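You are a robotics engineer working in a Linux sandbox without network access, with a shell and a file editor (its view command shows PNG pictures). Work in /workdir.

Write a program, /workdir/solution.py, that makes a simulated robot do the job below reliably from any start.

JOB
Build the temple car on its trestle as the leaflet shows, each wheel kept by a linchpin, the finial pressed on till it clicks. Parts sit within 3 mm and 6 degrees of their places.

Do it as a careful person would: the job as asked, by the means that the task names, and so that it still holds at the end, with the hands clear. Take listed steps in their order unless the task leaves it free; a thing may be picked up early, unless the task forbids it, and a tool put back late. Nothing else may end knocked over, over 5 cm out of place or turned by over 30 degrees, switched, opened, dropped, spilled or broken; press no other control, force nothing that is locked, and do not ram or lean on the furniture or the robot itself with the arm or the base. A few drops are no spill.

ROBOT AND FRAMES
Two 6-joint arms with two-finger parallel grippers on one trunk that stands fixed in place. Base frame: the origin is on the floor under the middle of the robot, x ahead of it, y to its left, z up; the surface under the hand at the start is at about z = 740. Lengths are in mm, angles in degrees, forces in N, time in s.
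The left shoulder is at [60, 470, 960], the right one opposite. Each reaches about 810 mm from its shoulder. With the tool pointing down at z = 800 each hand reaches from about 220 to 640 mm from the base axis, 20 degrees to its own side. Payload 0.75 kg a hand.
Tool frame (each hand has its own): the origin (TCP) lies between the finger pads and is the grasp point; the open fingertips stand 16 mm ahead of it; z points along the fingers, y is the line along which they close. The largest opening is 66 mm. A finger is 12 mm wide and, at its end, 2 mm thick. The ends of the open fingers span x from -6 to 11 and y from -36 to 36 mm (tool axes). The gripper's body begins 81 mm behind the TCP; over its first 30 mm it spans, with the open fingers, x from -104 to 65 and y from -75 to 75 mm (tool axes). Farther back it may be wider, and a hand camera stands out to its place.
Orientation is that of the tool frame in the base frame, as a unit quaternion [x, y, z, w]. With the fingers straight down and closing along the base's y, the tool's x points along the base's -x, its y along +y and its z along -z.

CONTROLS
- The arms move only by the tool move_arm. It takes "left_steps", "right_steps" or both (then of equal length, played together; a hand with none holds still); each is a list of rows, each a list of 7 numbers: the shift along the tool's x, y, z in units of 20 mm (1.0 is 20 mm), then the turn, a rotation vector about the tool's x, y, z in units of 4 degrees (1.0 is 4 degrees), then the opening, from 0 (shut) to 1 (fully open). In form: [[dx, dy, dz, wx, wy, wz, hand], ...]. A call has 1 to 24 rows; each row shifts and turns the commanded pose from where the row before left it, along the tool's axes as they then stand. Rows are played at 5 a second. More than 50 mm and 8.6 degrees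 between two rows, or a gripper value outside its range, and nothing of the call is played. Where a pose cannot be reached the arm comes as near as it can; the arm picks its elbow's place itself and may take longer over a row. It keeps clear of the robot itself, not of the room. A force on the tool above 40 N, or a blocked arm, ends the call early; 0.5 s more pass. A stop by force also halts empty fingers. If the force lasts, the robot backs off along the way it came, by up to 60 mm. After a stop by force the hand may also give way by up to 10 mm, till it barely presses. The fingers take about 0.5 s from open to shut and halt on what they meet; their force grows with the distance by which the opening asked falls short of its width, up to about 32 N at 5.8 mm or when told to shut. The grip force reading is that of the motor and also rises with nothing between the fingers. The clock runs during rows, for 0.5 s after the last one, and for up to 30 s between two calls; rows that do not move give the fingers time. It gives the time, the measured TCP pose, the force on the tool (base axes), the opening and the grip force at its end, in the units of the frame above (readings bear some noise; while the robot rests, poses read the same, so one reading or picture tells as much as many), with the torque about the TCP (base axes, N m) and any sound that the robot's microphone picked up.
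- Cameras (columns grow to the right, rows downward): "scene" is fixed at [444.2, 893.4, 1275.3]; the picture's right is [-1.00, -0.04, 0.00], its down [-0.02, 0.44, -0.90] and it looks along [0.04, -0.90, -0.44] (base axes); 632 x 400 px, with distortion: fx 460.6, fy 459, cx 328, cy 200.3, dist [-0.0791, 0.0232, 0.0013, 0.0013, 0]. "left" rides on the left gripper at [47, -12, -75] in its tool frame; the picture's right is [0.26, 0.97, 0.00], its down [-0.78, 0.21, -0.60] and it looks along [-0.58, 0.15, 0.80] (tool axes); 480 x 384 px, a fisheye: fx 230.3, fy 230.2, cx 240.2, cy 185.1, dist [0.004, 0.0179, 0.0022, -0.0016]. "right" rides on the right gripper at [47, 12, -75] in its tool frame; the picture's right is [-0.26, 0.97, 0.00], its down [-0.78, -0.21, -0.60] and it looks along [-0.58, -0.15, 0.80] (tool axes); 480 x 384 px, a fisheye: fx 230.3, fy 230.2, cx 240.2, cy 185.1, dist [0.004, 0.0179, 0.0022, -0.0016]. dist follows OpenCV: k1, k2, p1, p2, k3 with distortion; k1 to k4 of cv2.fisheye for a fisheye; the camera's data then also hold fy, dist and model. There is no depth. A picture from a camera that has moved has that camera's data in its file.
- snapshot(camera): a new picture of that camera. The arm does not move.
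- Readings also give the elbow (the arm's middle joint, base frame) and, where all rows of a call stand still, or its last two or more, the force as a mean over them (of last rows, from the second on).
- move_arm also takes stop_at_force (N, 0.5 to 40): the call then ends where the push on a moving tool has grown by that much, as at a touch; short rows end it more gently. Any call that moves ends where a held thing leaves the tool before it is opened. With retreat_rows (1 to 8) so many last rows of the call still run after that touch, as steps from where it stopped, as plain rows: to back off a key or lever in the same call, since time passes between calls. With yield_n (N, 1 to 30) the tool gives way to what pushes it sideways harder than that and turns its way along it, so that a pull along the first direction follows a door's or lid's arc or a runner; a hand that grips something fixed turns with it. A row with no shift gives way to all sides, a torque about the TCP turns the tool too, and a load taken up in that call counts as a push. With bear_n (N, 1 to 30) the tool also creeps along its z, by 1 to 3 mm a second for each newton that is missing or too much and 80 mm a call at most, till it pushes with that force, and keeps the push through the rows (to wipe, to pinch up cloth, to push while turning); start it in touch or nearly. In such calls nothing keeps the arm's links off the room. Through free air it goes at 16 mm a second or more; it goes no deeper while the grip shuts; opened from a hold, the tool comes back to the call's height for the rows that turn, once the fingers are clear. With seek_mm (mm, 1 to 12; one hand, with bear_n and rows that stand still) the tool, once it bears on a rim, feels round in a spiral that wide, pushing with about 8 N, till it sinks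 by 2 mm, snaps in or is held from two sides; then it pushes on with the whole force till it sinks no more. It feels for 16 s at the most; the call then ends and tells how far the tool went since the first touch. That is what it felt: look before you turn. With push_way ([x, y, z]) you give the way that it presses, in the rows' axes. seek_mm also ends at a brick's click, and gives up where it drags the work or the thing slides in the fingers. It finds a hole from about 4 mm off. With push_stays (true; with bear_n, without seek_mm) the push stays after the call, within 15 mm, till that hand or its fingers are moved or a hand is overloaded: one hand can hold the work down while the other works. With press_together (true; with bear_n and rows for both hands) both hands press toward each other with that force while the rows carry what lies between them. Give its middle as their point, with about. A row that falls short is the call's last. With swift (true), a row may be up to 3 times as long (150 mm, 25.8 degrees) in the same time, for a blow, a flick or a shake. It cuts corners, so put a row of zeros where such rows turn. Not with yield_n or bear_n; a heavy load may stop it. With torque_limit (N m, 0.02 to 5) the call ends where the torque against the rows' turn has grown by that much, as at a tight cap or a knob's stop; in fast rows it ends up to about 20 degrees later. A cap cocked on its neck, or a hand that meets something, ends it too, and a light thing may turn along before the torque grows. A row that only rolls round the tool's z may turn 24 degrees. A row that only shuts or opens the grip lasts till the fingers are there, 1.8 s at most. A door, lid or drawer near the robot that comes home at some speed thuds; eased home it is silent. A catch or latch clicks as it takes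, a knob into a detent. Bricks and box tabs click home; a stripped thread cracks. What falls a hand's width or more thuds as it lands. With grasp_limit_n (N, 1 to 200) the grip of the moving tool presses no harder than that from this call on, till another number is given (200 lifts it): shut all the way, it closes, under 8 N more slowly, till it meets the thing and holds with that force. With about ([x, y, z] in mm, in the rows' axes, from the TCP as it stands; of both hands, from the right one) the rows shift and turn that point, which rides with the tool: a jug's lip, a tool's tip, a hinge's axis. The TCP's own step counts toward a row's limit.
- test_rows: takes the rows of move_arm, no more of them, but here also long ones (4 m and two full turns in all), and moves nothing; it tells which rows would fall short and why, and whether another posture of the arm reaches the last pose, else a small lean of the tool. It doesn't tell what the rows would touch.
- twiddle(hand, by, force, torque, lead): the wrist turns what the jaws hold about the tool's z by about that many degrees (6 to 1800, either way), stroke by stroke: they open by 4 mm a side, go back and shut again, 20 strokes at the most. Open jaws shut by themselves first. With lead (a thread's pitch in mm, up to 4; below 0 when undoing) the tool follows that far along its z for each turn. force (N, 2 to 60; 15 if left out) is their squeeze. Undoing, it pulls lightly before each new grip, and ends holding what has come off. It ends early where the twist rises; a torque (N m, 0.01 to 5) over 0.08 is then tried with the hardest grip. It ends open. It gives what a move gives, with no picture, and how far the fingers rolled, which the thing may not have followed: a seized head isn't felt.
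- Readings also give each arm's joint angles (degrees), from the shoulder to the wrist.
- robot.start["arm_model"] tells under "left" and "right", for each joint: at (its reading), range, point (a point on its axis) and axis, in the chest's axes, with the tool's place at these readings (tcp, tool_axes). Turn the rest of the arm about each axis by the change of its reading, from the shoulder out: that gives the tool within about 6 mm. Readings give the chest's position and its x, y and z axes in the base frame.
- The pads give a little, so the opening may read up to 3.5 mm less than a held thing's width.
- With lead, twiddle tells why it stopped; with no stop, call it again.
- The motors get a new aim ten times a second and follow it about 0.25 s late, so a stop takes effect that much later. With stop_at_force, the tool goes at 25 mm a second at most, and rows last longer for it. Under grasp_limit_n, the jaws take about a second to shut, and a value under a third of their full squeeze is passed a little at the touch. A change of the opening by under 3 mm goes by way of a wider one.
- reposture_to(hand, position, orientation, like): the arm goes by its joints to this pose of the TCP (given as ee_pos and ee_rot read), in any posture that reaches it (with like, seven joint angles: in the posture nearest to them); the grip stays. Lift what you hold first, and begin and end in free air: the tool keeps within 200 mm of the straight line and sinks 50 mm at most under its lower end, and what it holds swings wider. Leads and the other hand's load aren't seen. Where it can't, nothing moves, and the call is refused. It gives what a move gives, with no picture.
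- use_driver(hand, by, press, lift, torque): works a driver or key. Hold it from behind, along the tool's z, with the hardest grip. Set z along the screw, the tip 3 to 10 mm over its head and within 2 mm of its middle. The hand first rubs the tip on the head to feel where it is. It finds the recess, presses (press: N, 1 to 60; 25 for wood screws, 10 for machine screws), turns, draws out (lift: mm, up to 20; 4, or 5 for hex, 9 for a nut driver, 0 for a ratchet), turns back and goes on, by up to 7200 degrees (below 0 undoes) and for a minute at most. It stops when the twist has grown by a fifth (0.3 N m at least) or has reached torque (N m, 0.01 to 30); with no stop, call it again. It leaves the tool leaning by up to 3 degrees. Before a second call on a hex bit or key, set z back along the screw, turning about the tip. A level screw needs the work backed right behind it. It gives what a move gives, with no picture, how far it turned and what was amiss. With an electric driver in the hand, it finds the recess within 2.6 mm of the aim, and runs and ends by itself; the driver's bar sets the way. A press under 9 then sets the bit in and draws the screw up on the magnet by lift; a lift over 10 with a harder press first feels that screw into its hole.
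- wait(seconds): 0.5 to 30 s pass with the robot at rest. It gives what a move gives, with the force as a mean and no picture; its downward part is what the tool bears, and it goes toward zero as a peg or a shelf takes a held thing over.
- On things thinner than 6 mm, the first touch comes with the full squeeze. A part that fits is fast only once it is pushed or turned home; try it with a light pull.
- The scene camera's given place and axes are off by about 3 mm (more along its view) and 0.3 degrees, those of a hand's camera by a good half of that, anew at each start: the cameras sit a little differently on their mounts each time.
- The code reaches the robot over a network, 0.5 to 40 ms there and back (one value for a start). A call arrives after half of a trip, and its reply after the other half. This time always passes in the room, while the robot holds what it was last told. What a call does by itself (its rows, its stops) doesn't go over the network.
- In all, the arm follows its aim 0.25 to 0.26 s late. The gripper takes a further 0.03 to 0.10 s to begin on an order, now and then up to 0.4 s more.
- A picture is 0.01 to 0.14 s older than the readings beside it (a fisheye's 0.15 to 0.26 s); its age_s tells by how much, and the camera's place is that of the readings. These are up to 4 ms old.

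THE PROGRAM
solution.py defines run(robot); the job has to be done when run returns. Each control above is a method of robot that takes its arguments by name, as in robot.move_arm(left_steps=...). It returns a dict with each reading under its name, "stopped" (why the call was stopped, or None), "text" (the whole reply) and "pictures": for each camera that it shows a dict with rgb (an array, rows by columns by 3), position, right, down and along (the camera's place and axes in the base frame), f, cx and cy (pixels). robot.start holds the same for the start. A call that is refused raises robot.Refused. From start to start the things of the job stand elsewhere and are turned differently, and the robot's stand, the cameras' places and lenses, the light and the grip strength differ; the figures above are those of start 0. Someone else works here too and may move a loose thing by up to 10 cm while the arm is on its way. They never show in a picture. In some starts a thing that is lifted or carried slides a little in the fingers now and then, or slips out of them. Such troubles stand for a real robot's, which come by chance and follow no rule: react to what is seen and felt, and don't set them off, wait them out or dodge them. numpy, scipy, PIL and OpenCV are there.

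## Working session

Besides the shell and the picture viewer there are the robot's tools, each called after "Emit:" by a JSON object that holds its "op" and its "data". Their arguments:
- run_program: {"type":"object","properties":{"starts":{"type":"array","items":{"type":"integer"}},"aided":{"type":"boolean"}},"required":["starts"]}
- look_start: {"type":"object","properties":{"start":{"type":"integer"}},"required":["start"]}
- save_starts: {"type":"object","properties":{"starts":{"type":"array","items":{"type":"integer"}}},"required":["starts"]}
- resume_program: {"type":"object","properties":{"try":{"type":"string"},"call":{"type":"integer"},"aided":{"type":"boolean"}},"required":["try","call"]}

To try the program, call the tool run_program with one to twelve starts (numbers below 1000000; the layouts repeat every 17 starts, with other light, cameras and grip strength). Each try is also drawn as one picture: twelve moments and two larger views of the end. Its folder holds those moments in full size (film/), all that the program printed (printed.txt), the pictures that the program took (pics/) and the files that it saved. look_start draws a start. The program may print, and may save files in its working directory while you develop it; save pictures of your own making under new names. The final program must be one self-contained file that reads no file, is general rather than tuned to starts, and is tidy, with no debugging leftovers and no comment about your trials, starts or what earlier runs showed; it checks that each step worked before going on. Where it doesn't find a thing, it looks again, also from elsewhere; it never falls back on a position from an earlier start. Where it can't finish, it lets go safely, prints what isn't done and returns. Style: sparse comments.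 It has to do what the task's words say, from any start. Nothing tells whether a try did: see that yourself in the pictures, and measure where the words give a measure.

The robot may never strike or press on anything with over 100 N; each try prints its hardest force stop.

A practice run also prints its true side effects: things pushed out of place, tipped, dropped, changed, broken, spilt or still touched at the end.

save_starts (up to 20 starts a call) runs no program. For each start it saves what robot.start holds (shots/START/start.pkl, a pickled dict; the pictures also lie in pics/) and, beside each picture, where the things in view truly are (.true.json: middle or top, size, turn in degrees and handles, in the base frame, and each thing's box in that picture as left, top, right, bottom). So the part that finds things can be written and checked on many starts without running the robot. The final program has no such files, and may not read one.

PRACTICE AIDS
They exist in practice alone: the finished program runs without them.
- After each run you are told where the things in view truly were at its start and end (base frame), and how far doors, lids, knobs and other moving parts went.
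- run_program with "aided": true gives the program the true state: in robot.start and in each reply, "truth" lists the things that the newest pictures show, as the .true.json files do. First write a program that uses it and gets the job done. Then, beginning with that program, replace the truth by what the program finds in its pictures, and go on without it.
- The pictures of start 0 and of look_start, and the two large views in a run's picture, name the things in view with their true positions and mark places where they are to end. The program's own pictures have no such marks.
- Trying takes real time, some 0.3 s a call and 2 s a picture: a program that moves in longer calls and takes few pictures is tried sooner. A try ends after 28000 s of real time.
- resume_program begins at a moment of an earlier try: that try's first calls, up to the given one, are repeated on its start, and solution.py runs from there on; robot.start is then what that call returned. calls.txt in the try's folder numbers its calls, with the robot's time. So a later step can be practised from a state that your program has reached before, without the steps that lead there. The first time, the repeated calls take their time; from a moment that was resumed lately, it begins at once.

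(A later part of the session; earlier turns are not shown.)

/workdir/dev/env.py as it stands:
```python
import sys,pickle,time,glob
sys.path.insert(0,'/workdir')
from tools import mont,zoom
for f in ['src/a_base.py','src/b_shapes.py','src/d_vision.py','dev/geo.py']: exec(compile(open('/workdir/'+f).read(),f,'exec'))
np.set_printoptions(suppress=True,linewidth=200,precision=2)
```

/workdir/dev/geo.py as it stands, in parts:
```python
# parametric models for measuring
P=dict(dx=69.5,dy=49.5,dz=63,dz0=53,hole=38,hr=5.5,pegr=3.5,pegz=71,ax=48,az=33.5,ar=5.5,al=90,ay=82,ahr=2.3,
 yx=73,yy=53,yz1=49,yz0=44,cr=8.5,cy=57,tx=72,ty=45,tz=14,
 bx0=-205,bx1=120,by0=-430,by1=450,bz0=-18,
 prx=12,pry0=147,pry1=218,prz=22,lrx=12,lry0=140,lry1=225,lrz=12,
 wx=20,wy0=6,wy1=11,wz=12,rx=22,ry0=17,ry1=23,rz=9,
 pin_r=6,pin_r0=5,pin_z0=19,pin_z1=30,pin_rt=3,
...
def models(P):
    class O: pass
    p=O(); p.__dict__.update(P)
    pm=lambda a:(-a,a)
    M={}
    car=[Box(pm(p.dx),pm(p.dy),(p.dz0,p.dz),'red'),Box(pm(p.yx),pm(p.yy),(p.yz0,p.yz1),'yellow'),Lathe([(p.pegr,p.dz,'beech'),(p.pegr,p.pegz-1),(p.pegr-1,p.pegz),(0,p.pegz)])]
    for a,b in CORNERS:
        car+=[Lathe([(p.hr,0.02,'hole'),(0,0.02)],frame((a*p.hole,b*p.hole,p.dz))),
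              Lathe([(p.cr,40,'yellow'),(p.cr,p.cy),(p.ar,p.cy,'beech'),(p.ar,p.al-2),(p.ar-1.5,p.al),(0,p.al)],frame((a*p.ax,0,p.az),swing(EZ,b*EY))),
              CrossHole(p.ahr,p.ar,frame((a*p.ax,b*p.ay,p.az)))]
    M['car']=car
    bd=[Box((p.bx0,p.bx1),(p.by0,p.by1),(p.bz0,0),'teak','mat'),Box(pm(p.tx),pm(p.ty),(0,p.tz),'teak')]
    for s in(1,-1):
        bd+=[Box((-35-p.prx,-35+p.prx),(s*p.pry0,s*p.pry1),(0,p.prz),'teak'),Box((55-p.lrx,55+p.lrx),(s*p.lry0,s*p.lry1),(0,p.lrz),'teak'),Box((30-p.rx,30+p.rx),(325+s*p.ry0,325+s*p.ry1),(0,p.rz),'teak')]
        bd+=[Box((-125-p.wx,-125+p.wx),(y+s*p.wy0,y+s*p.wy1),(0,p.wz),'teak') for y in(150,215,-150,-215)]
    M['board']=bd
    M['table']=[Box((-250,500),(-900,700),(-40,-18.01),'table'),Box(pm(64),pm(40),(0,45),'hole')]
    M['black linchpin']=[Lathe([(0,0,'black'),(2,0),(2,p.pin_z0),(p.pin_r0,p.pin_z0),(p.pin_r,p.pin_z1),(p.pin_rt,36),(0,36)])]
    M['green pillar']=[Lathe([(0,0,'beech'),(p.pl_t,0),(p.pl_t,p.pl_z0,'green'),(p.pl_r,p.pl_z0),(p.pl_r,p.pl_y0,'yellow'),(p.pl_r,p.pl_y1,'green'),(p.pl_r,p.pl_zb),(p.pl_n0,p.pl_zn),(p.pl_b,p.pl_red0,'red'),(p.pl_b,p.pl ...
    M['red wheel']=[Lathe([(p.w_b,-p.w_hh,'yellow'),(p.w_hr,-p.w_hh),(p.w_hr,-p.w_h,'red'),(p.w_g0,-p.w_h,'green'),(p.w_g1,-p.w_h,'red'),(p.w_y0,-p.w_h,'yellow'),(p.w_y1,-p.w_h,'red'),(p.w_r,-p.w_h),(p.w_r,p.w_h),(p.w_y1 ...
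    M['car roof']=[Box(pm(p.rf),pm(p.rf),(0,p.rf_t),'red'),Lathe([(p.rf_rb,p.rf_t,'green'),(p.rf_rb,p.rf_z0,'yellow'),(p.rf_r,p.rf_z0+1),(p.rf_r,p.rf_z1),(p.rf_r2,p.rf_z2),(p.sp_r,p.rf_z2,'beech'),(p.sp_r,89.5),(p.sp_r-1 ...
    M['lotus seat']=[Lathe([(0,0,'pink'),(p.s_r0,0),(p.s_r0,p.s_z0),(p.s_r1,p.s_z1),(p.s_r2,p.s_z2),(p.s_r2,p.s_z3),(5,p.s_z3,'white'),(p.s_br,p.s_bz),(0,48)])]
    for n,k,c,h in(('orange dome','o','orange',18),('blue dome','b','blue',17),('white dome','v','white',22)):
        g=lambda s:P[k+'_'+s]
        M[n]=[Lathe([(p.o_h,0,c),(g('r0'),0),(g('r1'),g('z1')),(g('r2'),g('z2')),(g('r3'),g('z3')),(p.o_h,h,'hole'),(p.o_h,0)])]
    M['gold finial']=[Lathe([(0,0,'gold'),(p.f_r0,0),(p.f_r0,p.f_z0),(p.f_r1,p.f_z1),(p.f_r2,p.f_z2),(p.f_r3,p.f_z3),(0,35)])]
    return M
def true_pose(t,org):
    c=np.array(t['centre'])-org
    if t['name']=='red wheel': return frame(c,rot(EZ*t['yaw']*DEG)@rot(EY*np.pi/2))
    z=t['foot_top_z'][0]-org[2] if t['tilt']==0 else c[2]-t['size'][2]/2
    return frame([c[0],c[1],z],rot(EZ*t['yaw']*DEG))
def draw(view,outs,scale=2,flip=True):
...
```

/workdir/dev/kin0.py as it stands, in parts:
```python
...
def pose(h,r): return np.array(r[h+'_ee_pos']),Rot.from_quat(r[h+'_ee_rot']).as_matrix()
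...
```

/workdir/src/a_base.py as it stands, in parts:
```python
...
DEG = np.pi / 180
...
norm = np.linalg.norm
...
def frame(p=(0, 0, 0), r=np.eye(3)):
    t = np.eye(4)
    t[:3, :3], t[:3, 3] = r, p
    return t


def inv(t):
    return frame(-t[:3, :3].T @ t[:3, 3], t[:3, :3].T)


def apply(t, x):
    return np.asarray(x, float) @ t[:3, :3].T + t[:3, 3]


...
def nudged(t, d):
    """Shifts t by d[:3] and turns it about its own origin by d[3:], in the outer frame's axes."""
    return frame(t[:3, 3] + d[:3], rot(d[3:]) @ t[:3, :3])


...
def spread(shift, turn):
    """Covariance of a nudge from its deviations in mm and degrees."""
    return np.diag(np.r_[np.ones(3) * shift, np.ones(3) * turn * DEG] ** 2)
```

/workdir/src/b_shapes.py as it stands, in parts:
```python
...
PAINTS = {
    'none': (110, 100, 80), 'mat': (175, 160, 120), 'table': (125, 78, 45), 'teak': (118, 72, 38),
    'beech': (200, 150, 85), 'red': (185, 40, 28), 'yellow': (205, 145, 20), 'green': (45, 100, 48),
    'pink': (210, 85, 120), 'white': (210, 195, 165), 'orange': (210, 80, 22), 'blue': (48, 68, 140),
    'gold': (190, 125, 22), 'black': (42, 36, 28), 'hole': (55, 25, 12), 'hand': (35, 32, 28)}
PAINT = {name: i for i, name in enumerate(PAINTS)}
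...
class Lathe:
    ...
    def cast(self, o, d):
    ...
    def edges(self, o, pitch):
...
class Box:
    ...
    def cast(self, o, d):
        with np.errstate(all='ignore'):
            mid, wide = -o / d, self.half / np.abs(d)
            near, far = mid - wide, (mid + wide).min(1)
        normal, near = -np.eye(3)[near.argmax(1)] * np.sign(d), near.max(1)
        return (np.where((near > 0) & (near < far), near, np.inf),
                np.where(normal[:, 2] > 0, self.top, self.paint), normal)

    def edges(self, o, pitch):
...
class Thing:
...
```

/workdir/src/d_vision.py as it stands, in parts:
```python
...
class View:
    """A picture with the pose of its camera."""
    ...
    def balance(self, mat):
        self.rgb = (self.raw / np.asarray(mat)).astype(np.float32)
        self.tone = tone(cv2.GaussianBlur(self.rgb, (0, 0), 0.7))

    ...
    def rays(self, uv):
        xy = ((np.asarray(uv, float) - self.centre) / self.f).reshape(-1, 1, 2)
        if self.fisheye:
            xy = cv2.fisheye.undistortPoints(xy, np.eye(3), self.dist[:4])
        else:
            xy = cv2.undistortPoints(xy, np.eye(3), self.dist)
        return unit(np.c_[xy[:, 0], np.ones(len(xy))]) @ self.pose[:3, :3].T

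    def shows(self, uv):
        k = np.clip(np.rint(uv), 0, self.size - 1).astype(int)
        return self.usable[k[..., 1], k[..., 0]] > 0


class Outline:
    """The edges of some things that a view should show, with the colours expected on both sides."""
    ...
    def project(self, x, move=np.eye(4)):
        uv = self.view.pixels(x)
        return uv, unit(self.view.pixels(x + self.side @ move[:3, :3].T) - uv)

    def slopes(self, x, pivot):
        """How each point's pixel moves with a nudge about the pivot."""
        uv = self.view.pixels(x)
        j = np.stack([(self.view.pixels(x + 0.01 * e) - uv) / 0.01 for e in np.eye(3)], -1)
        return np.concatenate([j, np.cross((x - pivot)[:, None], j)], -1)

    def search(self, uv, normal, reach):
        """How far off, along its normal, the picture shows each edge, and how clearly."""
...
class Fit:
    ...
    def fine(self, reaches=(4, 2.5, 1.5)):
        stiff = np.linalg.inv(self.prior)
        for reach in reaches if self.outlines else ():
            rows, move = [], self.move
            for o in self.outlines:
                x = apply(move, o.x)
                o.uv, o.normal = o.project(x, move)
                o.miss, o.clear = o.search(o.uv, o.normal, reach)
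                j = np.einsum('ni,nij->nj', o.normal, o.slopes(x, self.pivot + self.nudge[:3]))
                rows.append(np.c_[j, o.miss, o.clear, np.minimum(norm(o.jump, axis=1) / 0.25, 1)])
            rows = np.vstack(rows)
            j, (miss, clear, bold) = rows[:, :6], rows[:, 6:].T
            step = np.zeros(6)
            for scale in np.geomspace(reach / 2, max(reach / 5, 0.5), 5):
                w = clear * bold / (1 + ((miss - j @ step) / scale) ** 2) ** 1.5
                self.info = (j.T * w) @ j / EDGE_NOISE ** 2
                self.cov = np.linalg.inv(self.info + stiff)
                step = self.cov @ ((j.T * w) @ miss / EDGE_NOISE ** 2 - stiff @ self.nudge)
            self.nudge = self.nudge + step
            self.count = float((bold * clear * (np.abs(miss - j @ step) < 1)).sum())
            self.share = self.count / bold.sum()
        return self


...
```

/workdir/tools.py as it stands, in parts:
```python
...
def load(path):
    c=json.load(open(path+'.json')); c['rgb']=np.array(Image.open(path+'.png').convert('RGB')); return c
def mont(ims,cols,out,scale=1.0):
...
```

View /workdir/tmp/a.png

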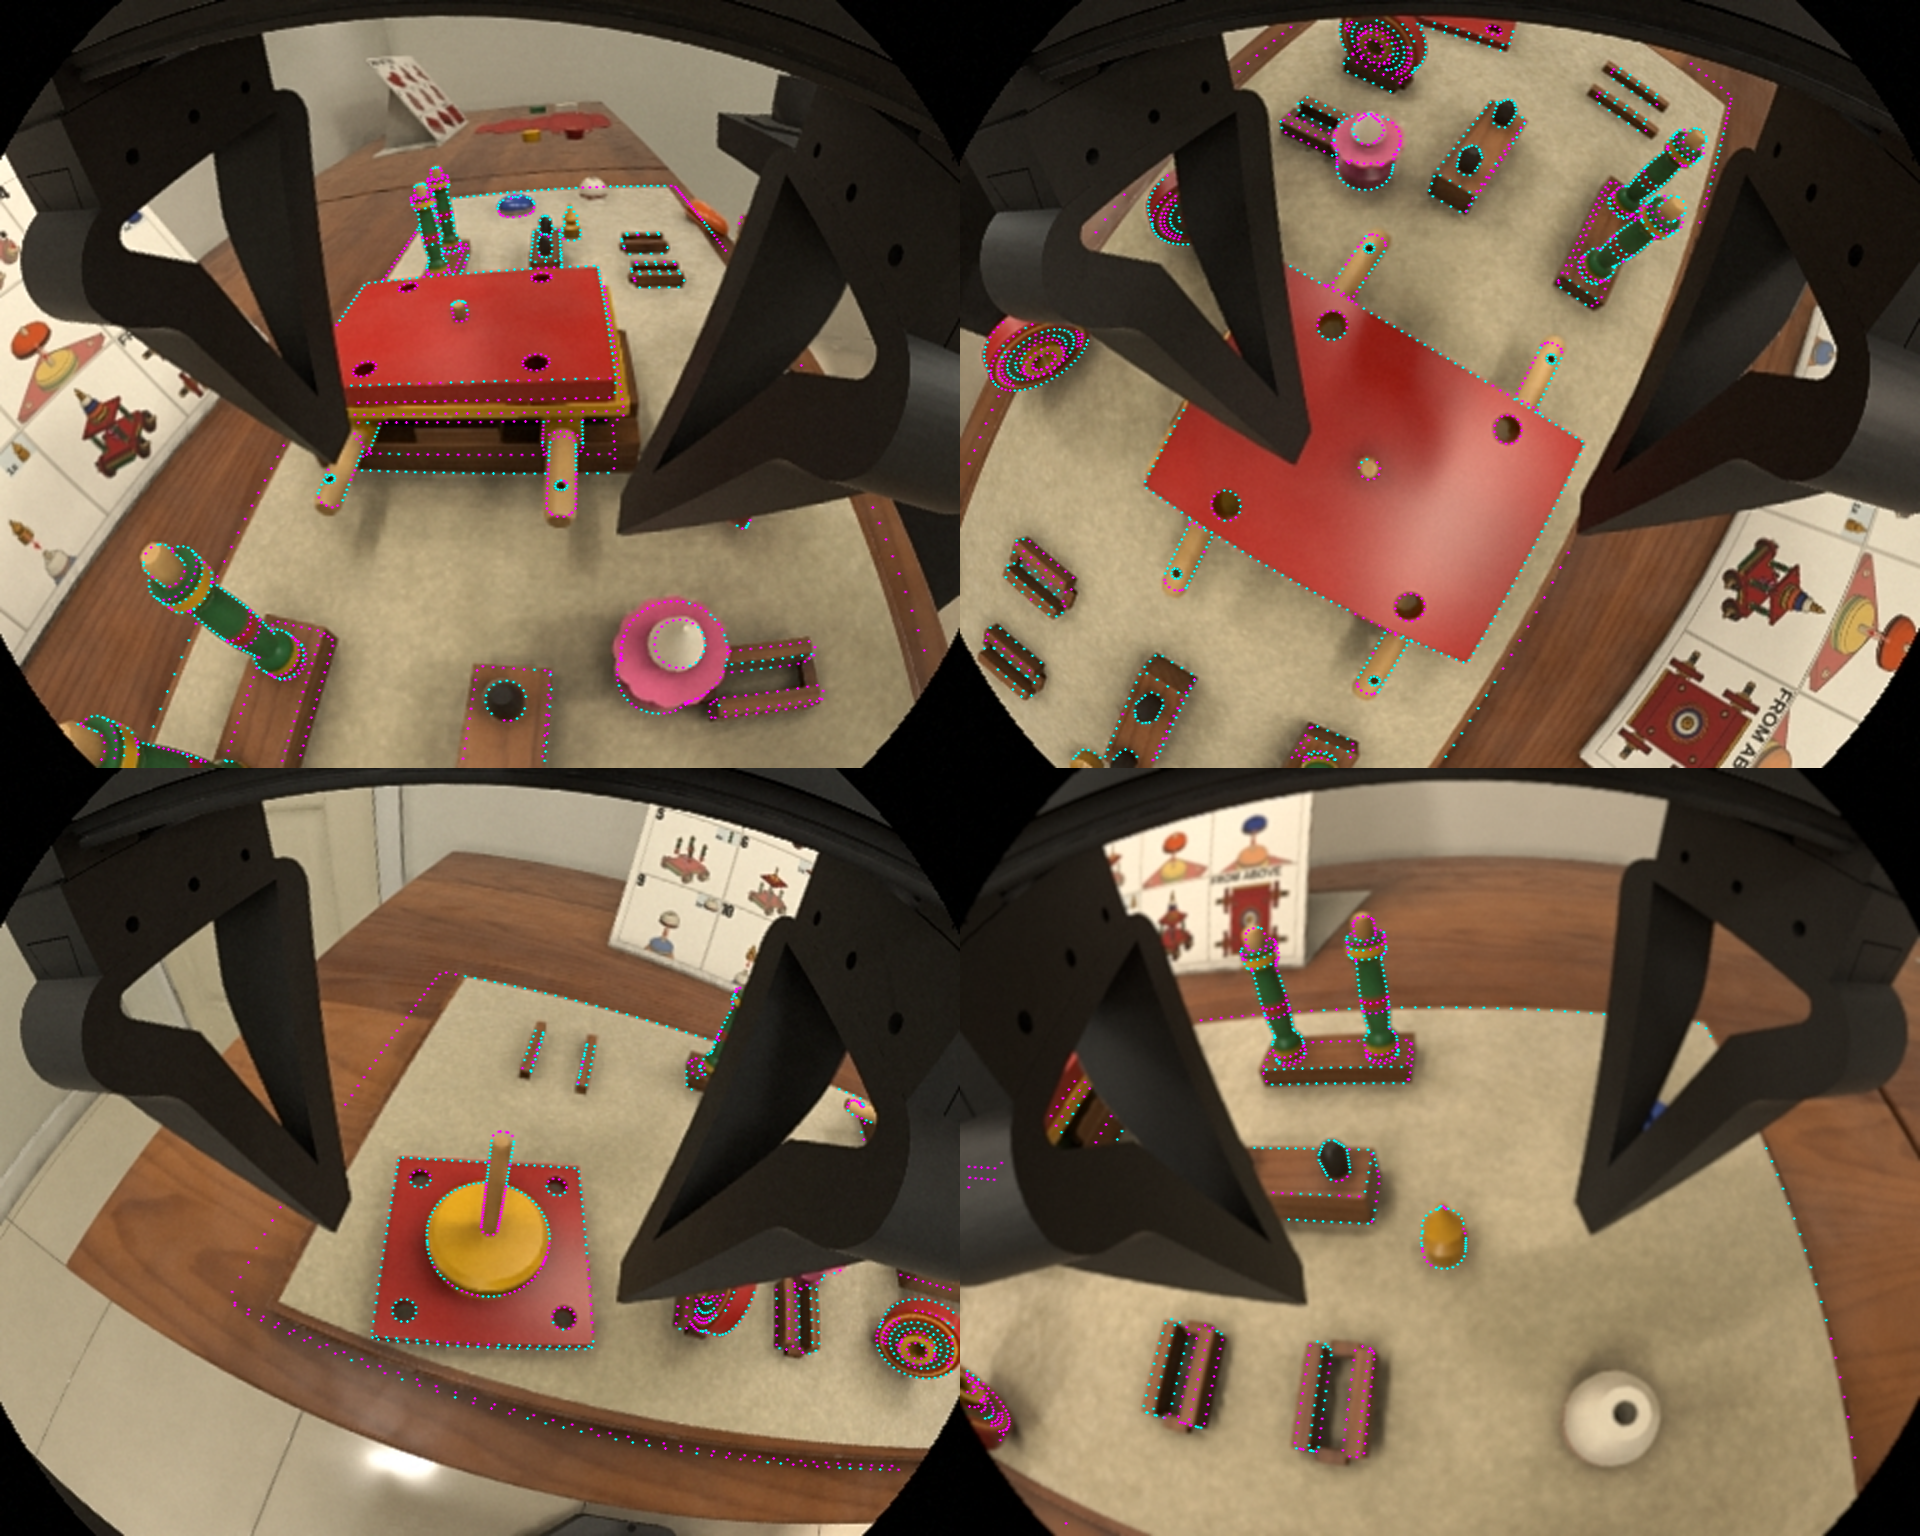

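```bash
cd /workdir; cat > dev/bundle.py <<'EOF'
from scipy.spatial import cKDTree
import json
def sig(s): return np.r_[s.at.ravel(),s.half] if isinstance(s,Box) else np.r_[s.at.ravel(),s.r,s.z]
def bundle(P,views,scene_of,free,reaches,prior=3.0,camcov=None,pitch=2.0,sigma={}):
    """scene_of(P,M,i)-> (things to fit, further occluders)"""
    eps=1e-3; P0=dict(P)
    for reach in reaches:
        M=models(P); Ms={k:(dict(P,**{k:P[k]+eps})) for k in free}; Ms={k:(Q,models(Q)) for k,Q in Ms.items()}
        rows=[]
        for i,v in views.items():
            th,occ=scene_of(P,M,i); o=Outline(v,th,th+occ,pitch); eye=v.pose[:3,3]
            uv,n=o.project(o.x); miss,cl=o.search(uv,n,reach); S=np.einsum('ni,nij->nj',n,o.slopes(o.x,eye))
            Jp=np.zeros((len(uv),len(free))); base=[(t,s) for t in th for s in t.shapes]; cache={}
            def ed(t,s):
                at=t.pose@s.at; return apply(at,s.edges((eye-at[:3,3])@at[:3,:3],pitch/v.f[0])[0])
            sg=[np.r_[sig(s),t.pose.ravel()] for t,s in base]; own=set(o.owner)
            for c,k in enumerate(free):
                new=[(t,s) for t in scene_of(*Ms[k],i)[0] for s in t.shapes]
                for m in own:
                    t,s=new[m]
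                    if np.array_equal(sg[m],np.r_[sig(s),t.pose.ravel()]): continue
                    idx=np.flatnonzero(o.owner==m); X=ed(t,s)
                    d,j=cKDTree(X).query(o.x[idx]); D=(X[j]-o.x[idx])/eps; bad=d>30*eps; D[bad]=0; cl[idx[bad]]=0
                    Jp[idx,c]=(D*S[idx,:3]).sum(1)
            rows.append((i,S,Jp,miss,cl*np.minimum(norm(o.jump,axis=1)/.2,1)*(1 if v.fisheye else .1)))
        dp=np.zeros(len(free)); dc={i:np.zeros(6) for i in views}
        sd=np.array([sigma.get(k,prior) for k in free])
        for sc in np.geomspace(reach/1.5,max(reach/4,.4),5):
            H=np.diag(1/sd**2); g=-np.array([P[k]-P0[k] for k in free])/sd**2; keep=[]
            for i,S,Jp,miss,w in rows:
                w=w/(1+((miss-S@dc[i]-Jp@dp)/sc)**2)**1.5
                A=np.linalg.inv((S.T*w)@S+np.linalg.inv(spread(3,1))); B=(S.T*w)@Jp; b=(S.T*w)@miss
                H+=(Jp.T*w)@Jp-B.T@A@B; g+=(Jp.T*w)@miss-B.T@A@b; keep.append((i,A,B,b))
            dp=np.linalg.solve(H,g)
            for i,A,B,b in keep: dc[i]=A@(b-B@dp)
        for k,d in zip(free,dp): P[k]+=float(np.clip(d,-2,2))
        for i,A,B,b in keep:
            v=views[i]; e=v.pose[:3,3]; v.pose=inv(nudged(frame(e),dc[i])@frame(-e))@v.pose; v.cov=A
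        r=np.concatenate([(miss-S@dc[i]-Jp@dp)[w>.3] for i,S,Jp,miss,w in rows]); print(reach,len(r),np.median(abs(r)),flush=True)
    sd=np.sqrt(np.diag(np.linalg.inv(H)))
    print(', '.join(f'{k}={P[k]:.2f}({s:.1f})' for k,s in zip(free,sd)))
def matcolour(v,scene):
    g=np.stack(np.meshgrid(np.arange(4,v.size[0],6),np.arange(4,v.size[1],6)),-1).reshape(-1,2); g=g[v.shows(g)]
    far,paint,nrm,_=cast(scene,v.pose[:3,3],v.rays(g)); c=v.raw[g[:,1],g[:,0]]
    return np.median(c[paint==PAINT['mat']],0)
EOF
python3 - <<'EOF'
import re
s=open('/workdir/dev/geo.py').read()
s=s.replace("dz=63,dz0=53","dz=62,dz0=50").replace("pegz=71","pegz=70").replace("az=33.5","az=32").replace("al=90","al=94").replace("yx=73,yy=53,yz1=49,yz0=44,cr=8.5,cy=57,tx=72,ty=45,tz=14","yx=76,yy=52,yz1=46,yz0=42,cr=9,cy=56,tx=85,ty=45,tz=22,ych=50").replace("bx0=-205,bx1=120,by0=-430,by1=450","bx0=-198,bx1=118,by0=-428,by1=428")
s=s.replace("Box(pm(p.yx),pm(p.yy),(p.yz0,p.yz1),'yellow'),","Box(pm(p.yx),pm(p.yy),(p.yz0,p.yz1),'yellow'),")
s=s.replace("Box(pm(64),pm(40),(0,45),'hole')]","Box(pm(64),pm(36),(0,45),'hole'),Box(pm(68),pm(48),(45,52),'yellow')]")
open('/workdir/dev/geo.py','w').write(s)
EOF
cat > tmp/fit2.py <<'EOF'
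exec(open('dev/env.py').read()); exec(open('dev/bundle.py').read())
log,pics=pickle.load(open('runs/004_start0/data.pkl','rb')); poses,masks=pickle.load(open('tmp/poses4.pkl','rb'))
org=np.array([514,48,758.]); seen={}
for p in pics:
    for t in p['truth']: seen[(t['name'],tuple(t['centre']))]=t
M=models(P); T=[t for t in seen.values() if t['tilt']==0 and t['name'] in M]
sigma={}
for k,t in enumerate(T):
    if t['name'].split()[1] not in('linchpin','pillar'):
        for a in 'xyzw': P[f'_{k}{a}']=0; sigma[f'_{k}{a}']=.3
for a in 'xy': P['_car'+a]=0;sigma['_car'+a]=.3
def scene_of(P,M,i):
    th=[Thing('car',M['car'],frame((P['_carx'],P['_cary'],0))),Thing('board',M['board'],np.eye(4))]
    for k,t in enumerate(T):
        if t['name']=='white dome' and i>31: continue
        d=[P.get(f'_{k}{a}',0) for a in 'xyzw']
        th.append(Thing(t['name'],M[t['name']],nudged(true_pose(t,org),np.r_[d[:3],0,0,d[3]*DEG])))
    return th,[Thing('table',M['table'],np.eye(4))]
views={}
for i,p in enumerate(pics):
    if i==51 or (p['cam']=='scene' and i!=53): continue
    v=View(p); v.pose=poses[i]
    if v.fisheye: v.usable[masks[p['cam']]>0]=0
    v.balance(matcolour(v,sum(scene_of(P,M,i),[]))); views[i]=v
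free=[k for k in P if k not in('bz0','ych')]
bundle(P,views,scene_of,free,(5,4,3,2,1.5),sigma=sigma,prior=1.5)
json.dump(P,open('dev/P1.json','w')); pickle.dump({i:(v.pose,v.cov) for i,v in views.items()},open('tmp/poses4b.pkl','wb'))
M=models(P); cols={}
for i,v in views.items():
    g=np.stack(np.meshgrid(np.arange(4,v.size[0],2),np.arange(4,v.size[1],2)),-1).reshape(-1,2); g=g[v.shows(g)]
    far,paint,nrm,_=cast(sum(scene_of(P,M,i),[]),v.pose[:3,3],v.rays(g)); c=v.rgb[g[:,1],g[:,0]]*PAINTS['mat']
    for n,k in PAINT.items(): cols.setdefault(n,[]).append(np.c_[c,nrm[:,2]][(paint==k)&(far<250)])
for n,c in cols.items():
    c=np.vstack(c)
    if len(c): print(n,[np.median(c[(c[:,3]>a)&(c[:,3]<=b),:3],0).round() for a,b in((-1,-.2),(-.2,.2),(.2,.8),(.8,1))])
mont([draw(views[i],[Outline(views[i],scene_of(P,M,i)[0],sum(scene_of(P,M,i),[]),4)],3)[300:1000,250:1200] for i in(6,9,27,10)],2,'tmp/a.png')
EOF
time python3 tmp/fit2.py 2>&1 | grep -v -i warn
```

```text
5 56147 0.21802268980702455
4 55835 0.19349852056087788
3 55924 0.1817025786451403
2 54516 0.17169669535167137
1.5 54339 0.16839967701198802
  return _methods._mean(a, axis=axis, dtype=dtype,
  ret = um.true_divide(
dx=69.87(0.0), dy=49.83(0.0), dz=61.42(0.1), dz0=50.27(0.1), hole=38.03(0.1), hr=5.37(0.2), pegr=3.63(0.1), pegz=69.96(0.2), ax=48.01(0.0), az=31.68(0.1), ar=5.99(0.0), al=93.78(0.1), ay=81.98(0.1), ahr=1.98(0.0), yx=77.09(0.1), yy=49.62(0.2), yz1=41.82(0.2), yz0=41.79(0.2), cr=9.16(0.1), cy=52.40(0.1), tx=83.69(0.1), ty=45.63(0.1), tz=20.89(0.2), bx0=-193.99(0.1), bx1=113.86(0.1), by0=-424.08(0.2), by1=423.97(0.1), prx=12.85(0.0), pry0=146.65(0.1), pry1=218.30(0.1), prz=21.26(0.1), lrx=14.90(0.0), lry0=138.74(0.1), lry1=226.32(0.1), lrz=13.08(0.1), wx=19.64(0.1), wy0=6.36(0.1), wy1=12.76(0.0), wz=11.27(0.1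), rx=29.49(0.1), ry0=16.14(0.1), ry1=23.79(0.1), rz=8.23(0.1), pin_r=5.70(0.1), pin_r0=5.48(0.1), pin_z0=20.32(0.2), pin_z1=30.79(0.2), pin_rt=2.51(0.1), pl_t=4.82(0.0), pl_z0=9.00(1.5), pl_z1=78.84(0.1), pl_r=8.69(0.0), pl_y0=10.91(1.5), pl_y1=17.59(0.1), pl_y2=71.20(0.1), pl_y3=76.54(0.1), pl_red0=41.27(0.1), pl_red1=47.85(0.1), pl_n0=5.87(0.1), pl_b=7.27(0.0), pl_n1=5.90(0.1), pl_zb=17.84(0.4), pl_zn=24.65(0.4), pl_zc=64.14(0.4), w_r=28.41(0.0), w_h=5.25(0.0), w_hr=11.81(0.1), w_hh=9.01(0.1), w_b=7.21(0.5), w_g0=14.68(0.1), w_g1=18.81(0.1), w_y0=23.20(0.1), w_y1=25.49(0.1), rf=51.89(0.0), rf_t=7.27(0.2), rf_hr=5.45(0.1), rf_r=29.62(0.1), rf_z0=7.27(0.3), rf_z1=19.53(0.2), rf_z2=24.18(0.7), rf_r2=25.69(0.8), sp_r=3.97(0.1), rf_rb=29.06(0.2), s_r0=15.82(0.1), s_z0=8.89(0.9), s_r1=11.88(1.0), s_z1=15.16(1.3), s_r2=18.96(0.0), s_z2=26.77(0.5), s_z3=27.73(0.2), s_br=8.99(0.0), s_bz=34.25(0.2), o_r0=25.00(1.5), o_r1=27.00(1.5), o_z1=7.00(1.5), o_r2=24.00(1.5), o_z2=12.50(1.5), o_r3=16.00(1.5), o_z3=17.00(1.5), o_h=3.76(0.2), b_r0=14.84(0.7), b_r1=21.83(0.1), b_z1=5.85(0.3), b_r2=19.62(0.3), b_z2=11.73(0.5), b_r3=13.22(1.2), b_z3=16.06(0.7), v_r0=15.56(1.0), v_r1=17.27(0.7), v_z1=8.06(1.4), v_r2=15.00(0.7), v_z2=15.04(1.2), v_r3=9.96(1.1), v_z3=20.88(0.8), f_r0=8.73(0.1), f_z0=10.62(0.6), f_r1=5.38(0.8), f_z1=14.38(0.7), f_r2=7.84(0.1), f_z2=18.30(0.4), f_r3=2.75(0.6), f_z3=28.67(1.3), _0x=-0.00(0.1), _0y=0.03(0.1), _0z=0.03(0.1), _0w=-0.30(0.1), _2x=-0.01(0.1), _2y=0.00(0.1), _2z=0.12(0.1), _2w=0.07(0.1), _4x=0.13(0.1), _4y=-0.15(0.1), _4z=0.19(0.1), _4w=-0.33(0.1), _6x=0.05(0.1), _6y=-0.02(0.1), _6z=0.04(0.2), _6w=-0.05(0.2), _12x=0.37(0.0), _12y=-0.12(0.0), _12z=-0.16(0.2), _12w=-0.00(0.3), _13x=-0.07(0.1), _13y=0.05(0.1), _13z=0.08(0.1), _13w=0.07(0.1), _14x=0.17(0.1),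 _14y=-0.07(0.1), _14z=0.31(0.3), _14w=-0.00(0.3), _15x=-0.05(0.2), _15y=-0.02(0.2), _15z=0.11(0.3), _15w=0.00(0.3), _16x=0.03(0.1), _16y=-0.07(0.1), _16z=-0.12(0.2), _16w=0.00(0.3), _carx=-0.01(0.0), _cary=-0.01(0.0)
mat [array([nan, nan, nan]), array([nan, nan, nan]), array([nan, nan, nan]), array([172., 157., 117.])]
table [array([nan, nan, nan]), array([97., 84., 61.]), array([nan, nan, nan]), array([109.,  74.,  47.])]
teak [array([nan, nan, nan]), array([80., 55., 32.]), array([nan, nan, nan]), array([122.,  84.,  54.])]
beech [array([143., 119.,  76.]), array([132.,  97.,  52.]), array([173., 135.,  80.]), array([194., 153.,  92.])]
red [array([91., 51., 37.]), array([116.,  46.,  25.]), array([143.,  44.,  32.]), array([190.,  63.,  50.])]
yellow [array([82., 51., 11.]), array([126.,  86.,  27.]), array([165., 113.,  24.]), array([167., 121.,  31.])]
green [array([51., 65., 28.]), array([52., 70., 34.]), array([48., 78., 37.]), array([65., 94., 52.])]
pink [array([126.,  64.,  68.]), array([98., 52., 51.]), array([122.,  54.,  64.]), array([205., 101., 120.])]
white [array([125., 100.,  78.]), array([nan, nan, nan]), array([197., 180., 149.]), array([220., 208., 172.])]
blue [array([nan, nan, nan]), array([nan, nan, nan]), array([ 51.,  62., 101.]), array([ 54.,  73., 128.])]
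gold [array([112.,  76.,  16.]), array([113.,  84.,  32.]), array([154., 111.,  31.]), array([nan, nan, nan])]
black [array([nan, nan, nan]), array([38., 28., 18.]), array([47., 39., 28.]), array([68., 62., 50.])]
hole [array([121.,  87.,  27.]), array([24., 12.,  0.]), array([93., 63.,  9.]), array([78., 35., 14.])]
real	1m12.228s
user	1m14.200s
sys	0m0.455s
```

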